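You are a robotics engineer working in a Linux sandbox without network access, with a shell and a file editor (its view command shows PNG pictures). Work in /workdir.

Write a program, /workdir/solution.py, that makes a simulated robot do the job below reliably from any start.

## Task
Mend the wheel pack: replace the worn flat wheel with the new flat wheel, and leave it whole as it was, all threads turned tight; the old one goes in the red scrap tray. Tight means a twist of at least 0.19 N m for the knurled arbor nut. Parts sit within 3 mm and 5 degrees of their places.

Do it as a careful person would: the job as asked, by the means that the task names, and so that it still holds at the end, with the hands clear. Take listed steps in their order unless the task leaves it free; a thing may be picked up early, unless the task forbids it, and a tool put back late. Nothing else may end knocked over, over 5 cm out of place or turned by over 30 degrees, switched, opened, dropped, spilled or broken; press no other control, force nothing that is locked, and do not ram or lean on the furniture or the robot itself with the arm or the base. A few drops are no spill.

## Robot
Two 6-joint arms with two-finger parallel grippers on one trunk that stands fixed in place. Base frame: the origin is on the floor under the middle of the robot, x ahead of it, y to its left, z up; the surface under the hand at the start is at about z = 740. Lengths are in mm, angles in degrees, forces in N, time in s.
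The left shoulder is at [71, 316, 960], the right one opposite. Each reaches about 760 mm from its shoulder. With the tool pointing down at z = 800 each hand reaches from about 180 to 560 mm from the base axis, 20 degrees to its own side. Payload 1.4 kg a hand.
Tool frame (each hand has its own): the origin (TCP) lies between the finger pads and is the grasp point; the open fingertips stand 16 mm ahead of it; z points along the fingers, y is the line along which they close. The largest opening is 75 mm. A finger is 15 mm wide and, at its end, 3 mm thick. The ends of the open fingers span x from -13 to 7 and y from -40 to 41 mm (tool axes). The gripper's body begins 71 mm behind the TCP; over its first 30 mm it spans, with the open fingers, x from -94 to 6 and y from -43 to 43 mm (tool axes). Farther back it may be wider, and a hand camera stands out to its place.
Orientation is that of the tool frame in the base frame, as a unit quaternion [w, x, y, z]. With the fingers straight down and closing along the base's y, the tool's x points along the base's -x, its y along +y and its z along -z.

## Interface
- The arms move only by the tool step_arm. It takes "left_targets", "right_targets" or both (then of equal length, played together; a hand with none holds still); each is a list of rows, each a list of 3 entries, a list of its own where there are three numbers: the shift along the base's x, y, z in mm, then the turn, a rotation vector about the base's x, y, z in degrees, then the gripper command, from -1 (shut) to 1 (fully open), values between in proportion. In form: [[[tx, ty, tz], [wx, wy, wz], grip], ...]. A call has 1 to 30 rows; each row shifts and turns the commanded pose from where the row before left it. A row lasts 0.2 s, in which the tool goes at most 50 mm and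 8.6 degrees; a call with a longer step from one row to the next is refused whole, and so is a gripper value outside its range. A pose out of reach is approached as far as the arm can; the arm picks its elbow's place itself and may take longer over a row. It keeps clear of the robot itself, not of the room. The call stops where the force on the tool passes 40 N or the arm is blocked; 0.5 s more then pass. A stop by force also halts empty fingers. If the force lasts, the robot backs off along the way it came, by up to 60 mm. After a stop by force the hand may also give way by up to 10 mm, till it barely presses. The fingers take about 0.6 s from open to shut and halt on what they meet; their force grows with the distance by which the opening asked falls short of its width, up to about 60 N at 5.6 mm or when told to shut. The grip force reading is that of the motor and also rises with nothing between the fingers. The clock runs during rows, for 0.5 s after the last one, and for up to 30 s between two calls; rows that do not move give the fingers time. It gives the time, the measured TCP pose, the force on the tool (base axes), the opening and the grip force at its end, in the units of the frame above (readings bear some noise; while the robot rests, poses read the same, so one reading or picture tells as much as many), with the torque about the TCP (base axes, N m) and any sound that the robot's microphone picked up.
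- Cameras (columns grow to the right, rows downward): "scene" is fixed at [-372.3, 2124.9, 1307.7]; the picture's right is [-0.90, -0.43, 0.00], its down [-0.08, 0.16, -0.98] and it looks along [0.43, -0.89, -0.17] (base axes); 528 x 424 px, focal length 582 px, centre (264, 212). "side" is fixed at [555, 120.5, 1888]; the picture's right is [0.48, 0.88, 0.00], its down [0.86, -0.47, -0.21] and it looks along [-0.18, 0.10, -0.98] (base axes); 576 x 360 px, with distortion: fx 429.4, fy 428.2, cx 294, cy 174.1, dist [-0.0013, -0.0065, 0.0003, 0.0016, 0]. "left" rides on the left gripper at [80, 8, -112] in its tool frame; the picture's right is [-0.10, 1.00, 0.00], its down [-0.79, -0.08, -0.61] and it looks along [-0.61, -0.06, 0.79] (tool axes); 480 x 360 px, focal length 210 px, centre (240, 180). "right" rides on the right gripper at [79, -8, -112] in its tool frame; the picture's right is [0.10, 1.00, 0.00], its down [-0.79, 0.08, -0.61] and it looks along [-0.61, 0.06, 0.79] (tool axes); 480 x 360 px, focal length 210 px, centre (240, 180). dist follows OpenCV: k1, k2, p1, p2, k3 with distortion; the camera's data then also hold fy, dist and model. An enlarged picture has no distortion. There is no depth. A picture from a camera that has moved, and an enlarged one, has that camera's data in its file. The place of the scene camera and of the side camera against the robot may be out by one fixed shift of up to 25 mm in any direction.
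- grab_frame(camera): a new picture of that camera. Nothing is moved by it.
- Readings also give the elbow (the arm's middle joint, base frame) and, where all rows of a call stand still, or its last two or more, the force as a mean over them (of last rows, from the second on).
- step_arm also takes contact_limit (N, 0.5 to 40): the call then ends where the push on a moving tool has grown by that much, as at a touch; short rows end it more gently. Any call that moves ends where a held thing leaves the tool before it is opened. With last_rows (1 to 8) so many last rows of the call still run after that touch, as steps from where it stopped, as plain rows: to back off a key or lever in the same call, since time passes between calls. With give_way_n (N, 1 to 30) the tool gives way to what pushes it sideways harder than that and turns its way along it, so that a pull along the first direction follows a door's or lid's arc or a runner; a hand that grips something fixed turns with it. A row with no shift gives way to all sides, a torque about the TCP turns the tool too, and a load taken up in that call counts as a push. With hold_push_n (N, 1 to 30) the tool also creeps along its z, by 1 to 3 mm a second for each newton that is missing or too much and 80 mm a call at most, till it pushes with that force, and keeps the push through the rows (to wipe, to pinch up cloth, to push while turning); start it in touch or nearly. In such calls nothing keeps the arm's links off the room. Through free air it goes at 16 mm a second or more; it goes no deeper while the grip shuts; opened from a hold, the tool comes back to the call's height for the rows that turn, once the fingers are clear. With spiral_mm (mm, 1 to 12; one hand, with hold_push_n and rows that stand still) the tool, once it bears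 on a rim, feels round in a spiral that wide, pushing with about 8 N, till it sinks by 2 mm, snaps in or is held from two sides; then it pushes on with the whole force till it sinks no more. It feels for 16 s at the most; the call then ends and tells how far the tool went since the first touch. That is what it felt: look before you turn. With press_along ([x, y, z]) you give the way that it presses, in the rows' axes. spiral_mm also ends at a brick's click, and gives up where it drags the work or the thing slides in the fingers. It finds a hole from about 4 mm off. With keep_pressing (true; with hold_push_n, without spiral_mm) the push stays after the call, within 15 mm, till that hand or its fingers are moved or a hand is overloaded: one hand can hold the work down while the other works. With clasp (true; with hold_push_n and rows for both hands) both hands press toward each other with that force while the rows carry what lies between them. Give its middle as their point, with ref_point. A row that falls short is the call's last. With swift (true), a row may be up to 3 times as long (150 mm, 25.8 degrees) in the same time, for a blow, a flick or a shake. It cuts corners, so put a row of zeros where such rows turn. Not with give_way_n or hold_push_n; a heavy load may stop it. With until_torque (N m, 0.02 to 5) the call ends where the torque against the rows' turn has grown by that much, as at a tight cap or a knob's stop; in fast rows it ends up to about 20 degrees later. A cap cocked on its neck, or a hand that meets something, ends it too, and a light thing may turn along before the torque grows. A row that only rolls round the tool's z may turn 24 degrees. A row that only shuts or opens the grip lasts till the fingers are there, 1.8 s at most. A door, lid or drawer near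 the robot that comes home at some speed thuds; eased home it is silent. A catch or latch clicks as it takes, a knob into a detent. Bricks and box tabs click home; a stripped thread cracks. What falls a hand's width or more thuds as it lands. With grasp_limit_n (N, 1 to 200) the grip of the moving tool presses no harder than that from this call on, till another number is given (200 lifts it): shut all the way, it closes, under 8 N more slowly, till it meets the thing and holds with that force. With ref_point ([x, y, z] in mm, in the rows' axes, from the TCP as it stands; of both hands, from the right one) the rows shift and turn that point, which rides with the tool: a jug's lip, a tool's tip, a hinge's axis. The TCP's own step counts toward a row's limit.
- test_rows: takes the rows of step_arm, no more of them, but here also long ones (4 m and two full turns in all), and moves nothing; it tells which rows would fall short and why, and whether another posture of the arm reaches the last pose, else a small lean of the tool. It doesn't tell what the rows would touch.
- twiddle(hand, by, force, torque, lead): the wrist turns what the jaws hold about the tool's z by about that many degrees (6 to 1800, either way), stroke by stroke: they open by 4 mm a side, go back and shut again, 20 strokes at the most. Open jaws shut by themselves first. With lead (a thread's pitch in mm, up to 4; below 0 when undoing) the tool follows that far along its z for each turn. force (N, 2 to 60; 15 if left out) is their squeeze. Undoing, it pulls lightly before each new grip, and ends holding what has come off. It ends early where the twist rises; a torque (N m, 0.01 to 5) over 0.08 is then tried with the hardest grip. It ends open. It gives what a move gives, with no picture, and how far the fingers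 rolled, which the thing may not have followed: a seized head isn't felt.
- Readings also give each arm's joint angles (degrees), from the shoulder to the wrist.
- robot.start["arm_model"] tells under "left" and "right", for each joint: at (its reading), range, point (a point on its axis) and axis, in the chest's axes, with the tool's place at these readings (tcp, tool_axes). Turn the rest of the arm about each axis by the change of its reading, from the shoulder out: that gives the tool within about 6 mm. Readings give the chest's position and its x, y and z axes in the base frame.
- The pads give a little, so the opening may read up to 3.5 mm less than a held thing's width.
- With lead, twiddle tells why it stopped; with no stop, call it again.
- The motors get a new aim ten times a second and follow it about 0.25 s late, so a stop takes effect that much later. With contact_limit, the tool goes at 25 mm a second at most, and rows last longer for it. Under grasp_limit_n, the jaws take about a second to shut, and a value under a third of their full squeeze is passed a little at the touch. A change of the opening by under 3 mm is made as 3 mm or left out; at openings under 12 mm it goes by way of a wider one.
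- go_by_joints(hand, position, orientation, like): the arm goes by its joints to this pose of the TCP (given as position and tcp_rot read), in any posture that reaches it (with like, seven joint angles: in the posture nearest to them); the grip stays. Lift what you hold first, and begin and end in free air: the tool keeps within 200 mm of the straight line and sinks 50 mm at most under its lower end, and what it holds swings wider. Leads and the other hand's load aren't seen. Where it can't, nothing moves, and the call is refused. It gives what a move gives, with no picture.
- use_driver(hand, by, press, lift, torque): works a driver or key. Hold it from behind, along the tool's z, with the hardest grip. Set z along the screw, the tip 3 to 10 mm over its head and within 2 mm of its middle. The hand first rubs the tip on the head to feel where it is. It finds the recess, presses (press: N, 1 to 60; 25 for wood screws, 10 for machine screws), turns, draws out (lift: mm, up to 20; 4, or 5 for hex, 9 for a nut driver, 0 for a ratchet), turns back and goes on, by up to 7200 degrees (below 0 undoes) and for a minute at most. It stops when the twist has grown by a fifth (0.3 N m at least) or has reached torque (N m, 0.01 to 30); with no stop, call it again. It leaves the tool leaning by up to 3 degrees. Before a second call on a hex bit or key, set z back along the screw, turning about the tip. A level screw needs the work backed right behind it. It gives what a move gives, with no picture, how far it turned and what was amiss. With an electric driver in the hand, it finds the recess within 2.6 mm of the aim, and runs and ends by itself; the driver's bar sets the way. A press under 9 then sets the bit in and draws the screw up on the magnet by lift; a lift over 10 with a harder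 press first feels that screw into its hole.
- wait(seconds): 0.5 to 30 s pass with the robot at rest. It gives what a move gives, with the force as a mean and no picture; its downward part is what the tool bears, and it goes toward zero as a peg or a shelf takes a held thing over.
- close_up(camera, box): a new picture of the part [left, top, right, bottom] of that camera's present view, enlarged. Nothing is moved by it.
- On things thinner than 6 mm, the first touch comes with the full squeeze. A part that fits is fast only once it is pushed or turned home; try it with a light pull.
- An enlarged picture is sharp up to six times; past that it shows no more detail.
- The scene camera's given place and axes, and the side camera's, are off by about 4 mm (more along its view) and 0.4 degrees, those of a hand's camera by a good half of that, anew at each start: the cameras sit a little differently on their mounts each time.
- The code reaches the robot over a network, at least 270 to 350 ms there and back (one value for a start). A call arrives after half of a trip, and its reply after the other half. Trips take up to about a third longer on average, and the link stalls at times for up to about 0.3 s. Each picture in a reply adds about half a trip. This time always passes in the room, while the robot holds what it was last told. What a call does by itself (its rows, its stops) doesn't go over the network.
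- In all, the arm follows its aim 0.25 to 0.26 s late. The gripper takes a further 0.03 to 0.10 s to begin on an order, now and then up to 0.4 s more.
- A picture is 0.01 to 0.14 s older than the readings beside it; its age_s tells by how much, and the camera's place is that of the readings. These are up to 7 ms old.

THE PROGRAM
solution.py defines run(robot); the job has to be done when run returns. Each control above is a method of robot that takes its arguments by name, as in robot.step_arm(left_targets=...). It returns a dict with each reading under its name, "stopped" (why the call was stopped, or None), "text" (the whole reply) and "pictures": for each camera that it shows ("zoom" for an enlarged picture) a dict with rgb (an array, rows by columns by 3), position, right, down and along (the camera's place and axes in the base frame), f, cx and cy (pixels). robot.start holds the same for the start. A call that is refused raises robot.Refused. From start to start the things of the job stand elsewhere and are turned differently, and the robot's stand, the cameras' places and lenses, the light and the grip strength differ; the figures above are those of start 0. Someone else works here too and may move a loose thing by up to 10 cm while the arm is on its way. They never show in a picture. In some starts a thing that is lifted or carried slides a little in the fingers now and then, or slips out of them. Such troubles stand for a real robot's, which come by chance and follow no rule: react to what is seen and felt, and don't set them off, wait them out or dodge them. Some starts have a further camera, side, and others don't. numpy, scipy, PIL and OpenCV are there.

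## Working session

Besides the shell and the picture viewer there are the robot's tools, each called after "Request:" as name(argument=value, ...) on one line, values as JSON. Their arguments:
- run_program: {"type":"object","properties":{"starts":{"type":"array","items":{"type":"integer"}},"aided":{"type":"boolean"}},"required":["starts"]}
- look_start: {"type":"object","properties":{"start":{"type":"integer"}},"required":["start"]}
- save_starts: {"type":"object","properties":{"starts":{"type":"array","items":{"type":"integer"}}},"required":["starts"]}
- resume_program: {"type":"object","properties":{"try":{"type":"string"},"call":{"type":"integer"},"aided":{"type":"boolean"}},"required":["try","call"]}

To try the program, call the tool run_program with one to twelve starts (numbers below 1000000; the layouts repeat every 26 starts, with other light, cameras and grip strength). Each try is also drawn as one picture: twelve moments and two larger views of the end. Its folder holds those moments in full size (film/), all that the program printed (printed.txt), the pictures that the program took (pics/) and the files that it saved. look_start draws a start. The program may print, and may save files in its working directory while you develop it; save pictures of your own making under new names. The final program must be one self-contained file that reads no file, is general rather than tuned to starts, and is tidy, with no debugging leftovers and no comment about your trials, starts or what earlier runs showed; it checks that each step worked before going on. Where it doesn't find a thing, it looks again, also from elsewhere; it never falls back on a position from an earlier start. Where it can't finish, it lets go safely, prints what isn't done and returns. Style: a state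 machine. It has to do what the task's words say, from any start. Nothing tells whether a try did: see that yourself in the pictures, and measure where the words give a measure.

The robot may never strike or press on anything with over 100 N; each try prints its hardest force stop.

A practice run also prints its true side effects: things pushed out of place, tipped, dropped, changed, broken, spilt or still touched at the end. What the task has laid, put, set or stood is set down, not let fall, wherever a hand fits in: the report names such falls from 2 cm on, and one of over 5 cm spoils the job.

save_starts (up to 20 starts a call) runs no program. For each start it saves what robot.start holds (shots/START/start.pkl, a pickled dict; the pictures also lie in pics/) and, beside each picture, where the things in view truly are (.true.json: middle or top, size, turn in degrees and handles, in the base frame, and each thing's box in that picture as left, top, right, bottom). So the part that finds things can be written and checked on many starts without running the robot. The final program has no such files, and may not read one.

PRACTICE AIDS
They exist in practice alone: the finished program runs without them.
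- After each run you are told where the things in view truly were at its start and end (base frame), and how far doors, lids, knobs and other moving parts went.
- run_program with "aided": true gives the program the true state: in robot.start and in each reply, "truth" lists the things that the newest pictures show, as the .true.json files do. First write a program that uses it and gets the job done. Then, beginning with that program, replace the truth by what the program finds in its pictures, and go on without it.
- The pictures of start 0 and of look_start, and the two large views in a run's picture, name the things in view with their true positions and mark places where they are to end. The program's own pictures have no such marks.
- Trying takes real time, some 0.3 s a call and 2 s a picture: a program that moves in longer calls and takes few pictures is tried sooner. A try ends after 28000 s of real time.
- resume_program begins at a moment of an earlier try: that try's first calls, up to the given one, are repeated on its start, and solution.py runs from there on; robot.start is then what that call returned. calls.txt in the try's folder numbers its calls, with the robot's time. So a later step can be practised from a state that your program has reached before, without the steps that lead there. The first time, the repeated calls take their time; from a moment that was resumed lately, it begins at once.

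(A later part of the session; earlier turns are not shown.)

Request:
run_program(starts=[212,213,214,215,216,217,218,219,220,221,222,223], aided=true)

```text
start 212: the program ran to its end; ended at 985 s after 585 calls; force stops 0; side effects: none; picture: runs/024_start212/film.png
truly, at the start (base frame, mm): new flat wheel middle [484.0, -94.0, 750.0], turned -114.0 degrees; bevel wheel middle [553.0, 315.0, 814.0], turned -90.0 degrees; thick spacer middle [553.0, 315.0, 828.0], turned -90.0 degrees; dish wheel middle [553.0, 315.0, 841.0], turned -90.0 degrees; knurled arbor nut middle [553.0, 315.0, 857.0], turned -90.0 degrees; worn flat wheel middle [553.0, 315.0, 794.0], turned -90.0 degrees; red scrap tray top [513.0, -255.0, 744.0], turned -90.0 degrees; desk code reader middle [503.0, 55.0, 769.0], turned -80.0 degrees; red scrap tray middle [513.0, -255.0, 751.0], turned -90.0 degrees
truly, at the end (base frame, mm): new flat wheel middle [553.0, 315.0, 794.0], turned -71.0 degrees; bevel wheel middle [553.0, 315.0, 814.0], turned -96.0 degrees; thick spacer middle [553.0, 315.0, 828.0], turned -90.0 degrees; dish wheel middle [553.0, 315.0, 841.0], turned -152.0 degrees; knurled arbor nut middle [553.0, 315.0, 857.0], turned -75.0 degrees; worn flat wheel middle [516.0, -259.0, 754.0], turned -154.0 degrees; red scrap tray top [513.0, -255.0, 744.0], turned -90.0 degrees; red scrap tray middle [513.0, -255.0, 751.0], turned -90.0 degrees; desk code reader middle [503.0, 55.0, 769.0], turned -80.0 degrees
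Done: the pack is mended, its nut read 0.86 N m, and the worn wheel is in the tray.

start 213: the program ran to its end; ended at 876 s after 510 calls; force stops 0; side effects: none; picture: runs/024_start213/film.png
truly, at the start (base frame, mm): new flat wheel middle [451.0, -73.0, 750.0], turned 24.0 degrees; bevel wheel middle [553.0, 315.0, 814.0], turned -90.0 degrees; dish wheel middle [553.0, 315.0, 841.0], turned -90.0 degrees; knurled arbor nut middle [553.0, 315.0, 857.0], turned -90.0 degrees; worn flat wheel middle [553.0, 315.0, 794.0], turned -90.0 degrees; red scrap tray top [513.0, -255.0, 744.0], turned -90.0 degrees; desk code reader middle [503.0, 55.0, 769.0], turned -80.0 degrees; red scrap tray middle [513.0, -255.0, 751.0], turned -90.0 degrees
truly, at the end (base frame, mm): thin spacer middle [553.0, 315.0, 780.0], turned -90.0 degrees; new flat wheel middle [553.0, 315.0, 794.0], turned 70.0 degrees; bevel wheel middle [553.0, 315.0, 814.0], turned -90.0 degrees; dish wheel middle [553.0, 315.0, 841.0], turned -61.0 degrees; knurled arbor nut middle [553.0, 315.0, 857.0], turned -72.0 degrees; worn flat wheel middle [517.0, -256.0, 754.0], turned -138.0 degrees; red scrap tray top [513.0, -255.0, 744.0], turned -90.0 degrees; red scrap tray middle [513.0, -255.0, 751.0], turned -90.0 degrees; desk code reader middle [503.0, 55.0, 769.0], turned -80.0 degrees
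Done: the pack is mended, its nut read 0.77 N m, and the worn wheel is in the tray.

start 214: the program ran to its end; ended at 874 s after 524 calls; force stops 0; side effects: none; picture: runs/024_start214/film.png
truly, at the start (base frame, mm): new flat wheel middle [477.0, 81.0, 750.0], turned 166.0 degrees; bevel wheel middle [553.0, 215.0, 814.0], turned -90.0 degrees; thick spacer middle [553.0, 215.0, 828.0], turned -90.0 degrees; dish wheel middle [553.0, 215.0, 841.0], turned -90.0 degrees; knurled arbor nut middle [553.0, 215.0, 857.0], turned -90.0 degrees; worn flat wheel middle [553.0, 215.0, 794.0], turned -90.0 degrees; red scrap tray top [470.0, -184.0, 744.0], turned 88.0 degrees; desk code reader middle [503.0, -45.0, 769.0], turned -80.0 degrees; red scrap tray middle [470.0, -184.0, 751.0], turned 88.0 degrees
truly, at the end (base frame, mm): thin spacer middle [553.0, 214.0, 780.0], turned -90.0 degrees; new flat wheel middle [553.0, 215.0, 794.0], turned -165.0 degrees; bevel wheel middle [553.0, 215.0, 814.0], turned -88.0 degrees; thick spacer middle [553.0, 215.0, 828.0], turned -90.0 degrees; dish wheel middle [553.0, 215.0, 841.0], turned -87.0 degrees; knurled arbor nut middle [553.0, 215.0, 857.0], turned -43.0 degrees; worn flat wheel middle [471.0, -186.0, 754.0], turned -147.0 degrees; red scrap tray top [470.0, -184.0, 744.0], turned 88.0 degrees; red scrap tray middle [470.0, -184.0, 751.0], turned 88.0 degrees; desk code reader middle [503.0, -45.0, 769.0], turned -80.0 degrees
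Done: the pack is mended, its nut read 0.77 N m, and the worn wheel is in the tray.

start 215: the program ran to its end; ended at 889 s after 528 calls; force stops 0; side effects: none; picture: runs/024_start215/film.png
truly, at the start (base frame, mm): new flat wheel middle [383.0, -73.0, 750.0], turned -145.0 degrees; bevel wheel middle [553.0, 315.0, 814.0], turned -90.0 degrees; dish wheel middle [553.0, 315.0, 841.0], turned -90.0 degrees; knurled arbor nut middle [553.0, 315.0, 857.0], turned -90.0 degrees; worn flat wheel middle [553.0, 315.0, 794.0], turned -90.0 degrees; red scrap tray top [513.0, -255.0, 744.0], turned -90.0 degrees; desk code reader middle [503.0, 55.0, 769.0], turned -80.0 degrees; red scrap tray middle [513.0, -255.0, 751.0], turned -90.0 degrees
truly, at the end (base frame, mm): new flat wheel middle [553.0, 315.0, 794.0], turned -95.0 degrees; bevel wheel middle [553.0, 314.0, 814.0], turned -89.0 degrees; thick spacer middle [553.0, 314.0, 828.0], turned -90.0 degrees; dish wheel middle [553.0, 315.0, 841.0], turned -25.0 degrees; knurled arbor nut middle [553.0, 315.0, 857.0], turned 53.0 degrees; worn flat wheel middle [514.0, -257.0, 754.0], turned -167.0 degrees; red scrap tray top [513.0, -255.0, 744.0], turned -90.0 degrees; red scrap tray middle [513.0, -255.0, 751.0], turned -90.0 degrees; desk code reader middle [503.0, 55.0, 769.0], turned -80.0 degrees
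Done: the pack is mended, its nut read 0.71 N m, and the worn wheel is in the tray.

start 216: the program ran to its end; ended at 1532 s after 1000 calls; force stops 0; side effects: none; picture: runs/024_start216/film.png
truly, at the start (base frame, mm): new flat wheel middle [398.0, -139.0, 750.0], turned 9.0 degrees; bevel wheel middle [553.0, 215.0, 814.0], turned -90.0 degrees; thick spacer middle [553.0, 215.0, 828.0], turned -90.0 degrees; dish wheel middle [553.0, 215.0, 841.0], turned -90.0 degrees; knurled arbor nut middle [553.0, 215.0, 857.0], turned -90.0 degrees; worn flat wheel middle [553.0, 215.0, 794.0], turned -90.0 degrees; red scrap tray top [564.0, -223.0, 744.0], turned -10.0 degrees; desk code reader middle [503.0, -45.0, 769.0], turned -80.0 degrees; red scrap tray middle [564.0, -223.0, 751.0], turned -10.0 degrees
truly, at the end (base frame, mm): new flat wheel middle [398.0, -139.0, 750.0], turned 9.0 degrees; bevel wheel middle [536.0, 240.0, 837.0], turned -107.0 degrees; thick spacer middle [470.0, 517.0, 745.0], turned -52.0 degrees; dish wheel middle [547.0, 321.0, 748.0], turned -97.0 degrees; knurled arbor nut middle [437.0, 425.0, 748.0], turned -63.0 degrees; worn flat wheel middle [553.0, 214.0, 795.0], turned -90.0 degrees; red scrap tray top [564.0, -223.0, 744.0], turned -10.0 degrees; desk code reader middle [503.0, -45.0, 769.0], turned -80.0 degrees; red scrap tray middle [564.0, -223.0, 751.0], turned -10.0 degrees
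Not done: DEV CRASH RuntimeError('dev cap')

start 217: the program ran to its end; ended at 1043 s after 633 calls; force stops 0; side effects: none; picture: runs/024_start217/film.png
truly, at the start (base frame, mm): new flat wheel middle [497.0, 171.0, 750.0], turned -167.0 degrees; bevel wheel middle [553.0, 315.0, 814.0], turned -90.0 degrees; thick spacer middle [553.0, 315.0, 828.0], turned -90.0 degrees; dish wheel middle [553.0, 315.0, 841.0], turned -90.0 degrees; knurled arbor nut middle [553.0, 315.0, 857.0], turned -90.0 degrees; worn flat wheel middle [553.0, 315.0, 794.0], turned -90.0 degrees; red scrap tray top [513.0, -255.0, 744.0], turned -90.0 degrees; red scrap tray middle [513.0, -255.0, 751.0], turned -90.0 degrees; desk code reader middle [503.0, 55.0, 769.0], turned -80.0 degrees
truly, at the end (base frame, mm): new flat wheel middle [553.0, 315.0, 794.0], turned -151.0 degrees; bevel wheel middle [553.0, 315.0, 814.0], turned -91.0 degrees; thick spacer middle [553.0, 315.0, 828.0], turned -91.0 degrees; dish wheel middle [553.0, 315.0, 841.0], turned -120.0 degrees; knurled arbor nut middle [553.0, 315.0, 857.0], turned 131.0 degrees; worn flat wheel middle [513.0, -256.0, 754.0], turned -172.0 degrees; red scrap tray top [513.0, -255.0, 744.0], turned -90.0 degrees; red scrap tray middle [513.0, -255.0, 751.0], turned -90.0 degrees; desk code reader middle [503.0, 55.0, 769.0], turned -80.0 degrees
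Done: the pack is mended, its nut read 0.67 N m, and the worn wheel is in the tray.

start 218: the program ran to its end; ended at 1278 s after 1000 calls; force stops 0; side effects: wp flat is still touched; picture: runs/024_start218/film.png
truly, at the start (base frame, mm): new flat wheel middle [492.0, 276.0, 750.0], turned 81.0 degrees; bevel wheel middle [453.0, 415.0, 814.0], turned -90.0 degrees; dish wheel middle [453.0, 415.0, 841.0], turned -90.0 degrees; knurled arbor nut middle [453.0, 415.0, 857.0], turned -90.0 degrees; worn flat wheel middle [453.0, 415.0, 794.0], turned -90.0 degrees; red scrap tray top [413.0, -155.0, 744.0], turned -90.0 degrees; red scrap tray middle [413.0, -155.0, 751.0], turned -90.0 degrees; desk code reader middle [403.0, 155.0, 769.0], turned -80.0 degrees
truly, at the end (base frame, mm): thin spacer middle [453.0, 415.0, 780.0], turned -90.0 degrees; new flat wheel middle [449.0, 414.0, 875.0], turned 101.0 degrees; bevel wheel middle [319.0, 297.0, 749.0], turned -107.0 degrees; dish wheel middle [349.0, 469.0, 748.0], turned -52.0 degrees; knurled arbor nut middle [281.0, 419.0, 748.0], turned 33.0 degrees; worn flat wheel middle [417.0, -162.0, 754.0], turned -166.0 degrees; red scrap tray top [413.0, -155.0, 744.0], turned -90.0 degrees; wheel pack leaflet middle [712.0, 347.0, 873.0], turned -75.0 degrees; desk code reader middle [403.0, 155.0, 769.0], turned -80.0 degrees; red scrap tray middle [413.0, -155.0, 751.0], turned -90.0 degrees
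Not done: DEV CRASH RuntimeError('dev cap')

start 219: the program ran to its end; ended at 449 s after 259 calls; force stops 0; side effects: wp worn is still touched; wp worn was dropped, not set down; worn flat wheel was let fall 13 cm into its place; picture: runs/024_start219/film.png
truly, at the start (base frame, mm): new flat wheel middle [626.0, 68.0, 750.0], turned -171.0 degrees; bevel wheel middle [553.0, 265.0, 814.0], turned -90.0 degrees; thick spacer middle [553.0, 265.0, 828.0], turned -90.0 degrees; dish wheel middle [553.0, 265.0, 841.0], turned -90.0 degrees; knurled arbor nut middle [553.0, 265.0, 857.0], turned -90.0 degrees; worn flat wheel middle [553.0, 265.0, 794.0], turned -90.0 degrees; red scrap tray top [513.0, -305.0, 744.0], turned -90.0 degrees; desk code reader middle [503.0, 5.0, 769.0], turned -80.0 degrees; red scrap tray middle [513.0, -305.0, 751.0], turned -90.0 degrees
truly, at the end (base frame, mm): thin spacer middle [553.0, 265.0, 780.0], turned -90.0 degrees; new flat wheel middle [626.0, 68.0, 750.0], turned -171.0 degrees; bevel wheel middle [405.0, 317.0, 749.0], turned -84.0 degrees; thick spacer middle [535.0, 409.0, 745.0], turned -72.0 degrees; dish wheel middle [490.0, 516.0, 748.0], turned -58.0 degrees; knurled arbor nut middle [440.0, 423.0, 748.0], turned -113.0 degrees; worn flat wheel middle [487.0, 163.0, 752.0], turned 30.0 degrees; red scrap tray top [513.0, -305.0, 744.0], turned -90.0 degrees; desk code reader middle [503.0, 5.0, 769.0], turned -80.0 degrees; wheel pack leaflet middle [845.0, 144.0, 873.0], turned -96.0 degrees
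Not done: DEV CRASH PicklingError("Can't pickle <class '<run_path>.Hand'>: import of module '<run_path>' failed")

start 220: the program ran to its end; ended at 910 s after 534 calls; force stops 0; side effects: none; picture: runs/024_start220/film.png
truly, at the start (base frame, mm): new flat wheel middle [367.0, 15.0, 750.0], turned 15.0 degrees; bevel wheel middle [453.0, 415.0, 814.0], turned -90.0 degrees; thick spacer middle [453.0, 415.0, 828.0], turned -90.0 degrees; dish wheel middle [453.0, 415.0, 841.0], turned -90.0 degrees; knurled arbor nut middle [453.0, 415.0, 857.0], turned -90.0 degrees; worn flat wheel middle [453.0, 415.0, 794.0], turned -90.0 degrees; red scrap tray top [413.0, -155.0, 744.0], turned -90.0 degrees; red scrap tray middle [413.0, -155.0, 751.0], turned -90.0 degrees
truly, at the end (base frame, mm): new flat wheel middle [453.0, 415.0, 794.0], turned 66.0 degrees; bevel wheel middle [453.0, 415.0, 814.0], turned -88.0 degrees; thick spacer middle [453.0, 415.0, 828.0], turned -90.0 degrees; dish wheel middle [453.0, 415.0, 841.0], turned -88.0 degrees; knurled arbor nut middle [453.0, 415.0, 857.0], turned -2.0 degrees; worn flat wheel middle [416.0, -160.0, 754.0], turned -146.0 degrees; red scrap tray top [413.0, -155.0, 744.0], turned -90.0 degrees; desk code reader middle [403.0, 155.0, 769.0], turned -80.0 degrees; red scrap tray middle [413.0, -155.0, 751.0], turned -90.0 degrees; wheel pack leaflet middle [686.0, 457.0, 873.0], turned -83.0 degrees
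Done: the pack is mended, its nut read 0.85 N m, and the worn wheel is in the tray.

start 221: the program ran to its end; ended at 902 s after 512 calls; force stops 0; side effects: none; picture: runs/024_start221/film.png
truly, at the start (base frame, mm): new flat wheel middle [440.0, -134.0, 750.0], turned -81.0 degrees; bevel wheel middle [553.0, 265.0, 814.0], turned -90.0 degrees; thick spacer middle [553.0, 265.0, 828.0], turned -90.0 degrees; dish wheel middle [553.0, 265.0, 841.0], turned -90.0 degrees; knurled arbor nut middle [553.0, 265.0, 857.0], turned -90.0 degrees; worn flat wheel middle [553.0, 265.0, 794.0], turned -90.0 degrees; red scrap tray top [513.0, -305.0, 744.0], turned -90.0 degrees; desk code reader middle [503.0, 5.0, 769.0], turned -80.0 degrees; red scrap tray middle [513.0, -305.0, 751.0], turned -90.0 degrees
truly, at the end (base frame, mm): new flat wheel middle [553.0, 265.0, 794.0], turned -37.0 degrees; bevel wheel middle [553.0, 265.0, 814.0], turned -90.0 degrees; thick spacer middle [553.0, 265.0, 828.0], turned -90.0 degrees; dish wheel middle [553.0, 265.0, 841.0], turned -90.0 degrees; knurled arbor nut middle [553.0, 265.0, 857.0], turned -70.0 degrees; worn flat wheel middle [515.0, -304.0, 754.0], turned -167.0 degrees; red scrap tray top [513.0, -305.0, 744.0], turned -90.0 degrees; red scrap tray middle [513.0, -305.0, 751.0], turned -90.0 degrees
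Done: the pack is mended, its nut read 0.65 N m, and the worn wheel is in the tray.

start 222: the program ran to its end; ended at 927 s after 535 calls; force stops 0; side effects: none; picture: runs/024_start222/film.png
truly, at the start (base frame, mm): new flat wheel middle [463.0, 140.0, 750.0], turned -7.0 degrees; bevel wheel middle [553.0, 265.0, 814.0], turned -90.0 degrees; thick spacer middle [553.0, 265.0, 828.0], turned -90.0 degrees; dish wheel middle [553.0, 265.0, 841.0], turned -90.0 degrees; knurled arbor nut middle [553.0, 265.0, 857.0], turned -90.0 degrees; worn flat wheel middle [553.0, 265.0, 794.0], turned -90.0 degrees; red scrap tray top [513.0, -305.0, 744.0], turned -90.0 degrees; desk code reader middle [503.0, 5.0, 769.0], turned -80.0 degrees; red scrap tray middle [513.0, -305.0, 751.0], turned -90.0 degrees
truly, at the end (base frame, mm): thin spacer middle [553.0, 265.0, 780.0], turned -90.0 degrees; new flat wheel middle [553.0, 265.0, 794.0], turned 11.0 degrees; bevel wheel middle [553.0, 265.0, 814.0], turned -91.0 degrees; thick spacer middle [553.0, 265.0, 828.0], turned -91.0 degrees; dish wheel middle [553.0, 265.0, 841.0], turned -91.0 degrees; knurled arbor nut middle [553.0, 265.0, 857.0], turned -71.0 degrees; worn flat wheel middle [522.0, -304.0, 754.0], turned -144.0 degrees; red scrap tray top [513.0, -305.0, 744.0], turned -90.0 degrees; red scrap tray middle [513.0, -305.0, 751.0], turned -90.0 degrees
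Done: the pack is mended, its nut read 0.60 N m, and the worn wheel is in the tray.

start 223: the program ran to its end; ended at 604 s after 357 calls; force stops 0; side effects: wp bevel is still touched; picture: runs/024_start223/film.png
truly, at the start (base frame, mm): new flat wheel middle [665.0, -72.0, 750.0], turned -14.0 degrees; bevel wheel middle [553.0, 315.0, 814.0], turned -90.0 degrees; dish wheel middle [553.0, 315.0, 841.0], turned -90.0 degrees; knurled arbor nut middle [553.0, 315.0, 857.0], turned -90.0 degrees; worn flat wheel middle [553.0, 315.0, 794.0], turned -90.0 degrees; red scrap tray top [513.0, -255.0, 744.0], turned -90.0 degrees; desk code reader middle [503.0, 55.0, 769.0], turned -80.0 degrees; red scrap tray middle [513.0, -255.0, 751.0], turned -90.0 degrees
truly, at the end (base frame, mm): new flat wheel middle [553.0, 315.0, 794.0], turned -4.0 degrees; bevel wheel middle [497.0, 648.0, 749.0], turned -52.0 degrees; thick spacer middle [410.0, 331.0, 745.0], turned -131.0 degrees; dish wheel middle [488.0, 524.0, 748.0], turned -140.0 degrees; knurled arbor nut middle [441.0, 432.0, 748.0], turned -100.0 degrees; worn flat wheel middle [515.0, -256.0, 754.0], turned -168.0 degrees; red scrap tray top [513.0, -255.0, 744.0], turned -90.0 degrees; red scrap tray middle [513.0, -255.0, 751.0], turned -90.0 degrees
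Not done: DEV CRASH PicklingError("Can't pickle <class '<run_path>.Hand'>: import of module '<run_path>' failed")
```

```bash
cd /workdir && ls && cat devtail.py && cat build.sh && cat st.sh lg.sh
```

```text
__pycache__
_exp.py
build.sh
bundle.pkl
bundle.py
dev.py
dev0.py
devtail.py
ed.py
exp1.py
exp_drop.py
exp_full.py
exp_smoke.py
exp_survey.py
exp_tight.py
fingfit.py
kin.py
land.py
lg.sh
mkresume.py
mont.py
mountstat.py
mp.py
mv.py
pic.py
pics
runs
sf.py
shots
slips.py
solution.py
src
src_014
src_016
src_018
src_019
st.sh
start0
summ.py
t.py
t2.py
traytest.py
v
# ---- development recorder
import pickle as _pk, time as _time
np.set_printoptions(precision=2,suppress=True,linewidth=200)
_LF=open('log.txt','w')
def _p(*a):
    print(*a,file=_LF);_LF.flush()
class _Rec:
    def __init__(s,r): s.r=r; s.start=r.start; s.Refused=r.Refused; s.n=0; s.m=0; s.truth=r.start.get('truth'); s.t=0
    def __getattr__(s,k):
        def f(**a):
            s.m+=1
            if s.m>_CAP[0]: raise RuntimeError('dev cap')
            t0=_time.time(); o=getattr(s.r,k)(**a); s.n+=1; _TM[k]=_TM.get(k,np.zeros(2))+[1,_time.time()-t0]
            if o.get('truth'): s.truth=o['truth']
            if 'time' in o:
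                s.t=o['time']
                h='right' if 'right_targets' in a or a.get('hand')=='right' else 'left'
                rows=a.get(h+'_targets',[])
                tot=(np.sum([r[0] for r in rows],0).round(1),np.sum([r[1] for r in rows],0).round(1)) if rows else ('','')
                ex=[l for l in o['text'].split('\n') if not l.startswith(('time','left_','right_','chest','left joints','right joints'))]
                _p(f'#{s.n} t{s.t:.0f} {k[:4]} {h[0]} n{len(rows)}',*tot,{x:y for x,y in a.items() if 'targets' not in x} or '','->',o[h+'_position'],'F',o[h+'_contact_force'],'T',o[h+'_torque'],'w',o[h+'_grip_width'],o[h+'_finger_force'],o['stopped'] or '',ex or '')
            return o
        return f
_CAP=[1500];_REC=[None];_TM={}
_find0=View.find
_LOG=open('finds.pkl','wb')
def _find(self,shape,guess,span=0.0,others=(),**k):
    T,s=_find0(self,shape,guess,span,others,**k)
    if _QUIET[0] and span>8: return T,s
    n=_REC[0].n
    _p(f'  @{n} find {getattr(shape,"name","fingers")} span {span} s={s:.2f} at',T[:3,3],'d',T[:3,3]-guess[:3,3],'rot',turn_vector(T[:3,:3]@guess[:3,:3].T))
    _pk.dump(dict(n=n,png=cv2.imencode('.png',self.rgb,[cv2.IMWRITE_PNG_COMPRESSION,1])[1],f=self.f,centre=self.centre,camera=self.camera,tool=self.tool,opening=self.opening,wood=self.wood,shape=shape.__dict__,guess=guess,T=T,s=s,k=dict(k,span=span,others=[(o.__dict__,w) for o,w in others]),truth=_REC[0].truth),_LOG);_LOG.flush()
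    return T,s
View.find=_find
_QUIET=[False]
_rec0=Job.recognise
def _recognise(self,hand,thing,guesses,span):
    _QUIET[0]=len(guesses)>1
    try: return _rec0(self,hand,thing,guesses,span)
    finally: _QUIET[0]=False
Job.recognise=_recognise
def _logged(name):
    f=getattr(Job,name)
    def g(self,*a,**k):
        _p(f'== {name} (call {_REC[0].n}, cpu {_time.process_time():.0f})',[p.name for p in self.stack],[h.part.name for h in self.hands if h.part])
        _pk.dump((_REC[0].n,name,_state(self)),_ST);_ST.flush()
        try: return f(self,*a,**k)
        except Exception as e:
            _p('!! ',name,repr(e));raise
    g.__name__=name
    setattr(Job,name,g)
_ST=open('states.pkl','wb')
_ALL={t.name:t for t in MENDED_PACK+[WORN,TRAY]}
def _enc(v):
    if isinstance(v,Thing): return ('thing',v.name)
    if isinstance(v,Hand): return ('hand',v.side)
    if isinstance(v,TableMap): return ('table',v.__dict__)
    if isinstance(v,View): return ('view',v.__dict__)
    if isinstance(v,Arm): return ('arm',v.__dict__)
    if isinstance(v,list): return ('list',[_enc(x) for x in v])
    if isinstance(v,set): return ('set',[_enc(x) for x in v])
    if isinstance(v,dict): return ('dict',[(_enc(k),_enc(x)) for k,x in v.items()])
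    return ('raw',v)
def _state(J):
    import zlib
    return zlib.compress(_pk.dumps(dict(job={k:_enc(v) for k,v in J.__dict__.items() if k!='robot'},hands=[{k:_enc(v) for k,v in h.__dict__.items() if k not in('robot','lens')} for h in J.hands],lens=[(h.lens.width,h.lens.height,h.lens.f,h.lens.centre) for h in J.hands])),1)
def _restore(robot,blob):
    import zlib
    d=_pk.loads(zlib.decompress(blob));H={s:Hand.__new__(Hand) for s in('left','right')}
    def dec(e):
        t,v=e
        if t=='thing': return _ALL[v]
        if t=='hand': return H[v]
        if t in('table','view','arm'):
            c=dict(table=TableMap,view=View,arm=Arm)[t];o=c.__new__(c);o.__dict__.update(v);return o
        if t=='list': return [dec(x) for x in v]
        if t=='set': return {dec(x) for x in v}
        if t=='dict': return {dec(k):dec(x) for k,x in v}
        return v
    for h,hd,l in zip(H.values(),d['hands'],d['lens']):
        h.__dict__.update({k:dec(v) for k,v in hd.items()});h.robot=robot
        h.lens=View.__new__(View);h.lens.width,h.lens.height,h.lens.f,h.lens.centre=l
    J=Job.__new__(Job);J.__dict__.update({k:dec(v) for k,v in d['job'].items()});J.robot=robot
    return J
for _n in 'turn_over survey unscrew pull_off set_down scrap pick_up slip_on start_thread screw_on tighten inspect recover trace give_up report'.split():
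    if hasattr(Job,_n): _logged(_n)
def _cu(robot,cam,X,r):
    p=robot.start['pictures'][cam] if cam in robot.start.get('pictures',{}) else robot.grab_frame(camera=cam)['pictures'][cam]
    robot.start.setdefault('pictures',{})[cam]=p
    d=np.array(X,float)-p['position'];z=d@p['along']
    uv=np.array([p['cx']+p['f']*(d@p['right'])/z,p['cy']+p['f']*(d@p['down'])/z]); h=r*p['f']/z
    H,W=p['rgb'].shape[:2]
    return robot.close_up(camera=cam,box=[max(0,int(uv[0]-h*1.25)),max(0,int(uv[1]-h)),min(W,int(uv[0]+h*1.25)),min(H,int(uv[1]+h))])
def _tr(*names):
    for t in _REC[0].truth or []:
        if any(n in t['name'] for n in names) and 'centre' in t: _p('    TRUE',t['name'],t['centre'],t['yaw'],t['tilt'],t['foot_top_z'],{k:v for k,v in t.items() if k not in('name','centre','yaw','tilt','foot_top_z','size')} or '')
_tl0=Job.top_level
def _tl(self):
    v=_tl0(self);_p('    level',round(float(v),1));_tr(self.stack[-1].name);return v
Job.top_level=_tl
_send0=Hand.send
def _send(self,rows,**k):
    try: return _send0(self,rows,**k)
    finally: _p('      lag',self.lag,turn_vector(self.read[:3,:3]@self.aim[:3,:3].T))
Hand.send=_send
_sl0=Hand.study_load
def _sl(self):
    _sl0(self);_tr(self.part.name)
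Hand.study_load=_sl
_hc0=View.has_colour
def _hc(self,thing,T,others=()):
    ok=_hc0(self,thing,T,others)
    if thing.is_round:
        inner, outer, level = thing.band
        hit, shown = self.sample(self.colour(thing.colour), around(T, 0.35 * inner + 0.65 * outer, level, level), others)
        _p('    colour',thing.colour,hit.sum()//2,shown.sum()//2)
    return ok
View.has_colour=_hc
_look0=Hand.look
_VW=open('views.pkl','wb')
def _look(self,points=None,border=0.0):
    v=_look0(self,points,border)
    if points is None:
        _pk.dump(dict(n=_REC[0].n,png=cv2.imencode('.png',v.rgb,[cv2.IMWRITE_PNG_COMPRESSION,1])[1],f=v.f,centre=v.centre,camera=v.camera,tool=v.tool,opening=v.opening,wood=v.wood,truth=_REC[0].truth),_VW);_VW.flush()
    return v
Hand.look=_look
#!/bin/bash
# build.sh [exp.py]: development build with recorder; without argument the final file
cd /workdir
if [ -n "$1" ]; then cat src/0*.py src/[1-8]*.py devtail.py $1 > solution.py; else cat src/*.py > solution.py; fi
python3 -m py_compile solution.py; date
#!/bin/bash
# st.sh run : the states of a run on one line
grep -E "^(==|!!)" runs/$1/log.txt | sed -E "s/== (\w+) \(call ([0-9]+).*\] \[(.*)\]/\1@\2:\3/; s/ wheel//g; s/knurled arbor //g; s/thick //g; s/ flat//g; s/'//g; s/Setback//" | uniq | tr '\n' ' '; echo
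#!/bin/bash
# lg.sh run from to : compact log between call numbers
python3 - "$@" <<'PY'
import sys,re
run,a,b=sys.argv[1],int(sys.argv[2]),int(sys.argv[3]);n=0;out=''
for l in open(f'/workdir/runs/{run}/log.txt'):
    m=re.match(r'\s*[#@](\d+)',l)
    if m:n=int(m[1])
    if a<=n<=b:
        l=re.sub(r'\s+',' ',l).replace('[ ','[').replace(' ]',']').replace(',','').replace(' step ',' ').replace('knurled arbor ','').replace(' wheel','').replace("'",'').replace('grasp_limit_n','g').replace('[0. 0. 0.]','0').strip()
        out+=(' ' if l.startswith(('lag','level','TRUE','colour')) else '\n')+l
print(out)
PY
```

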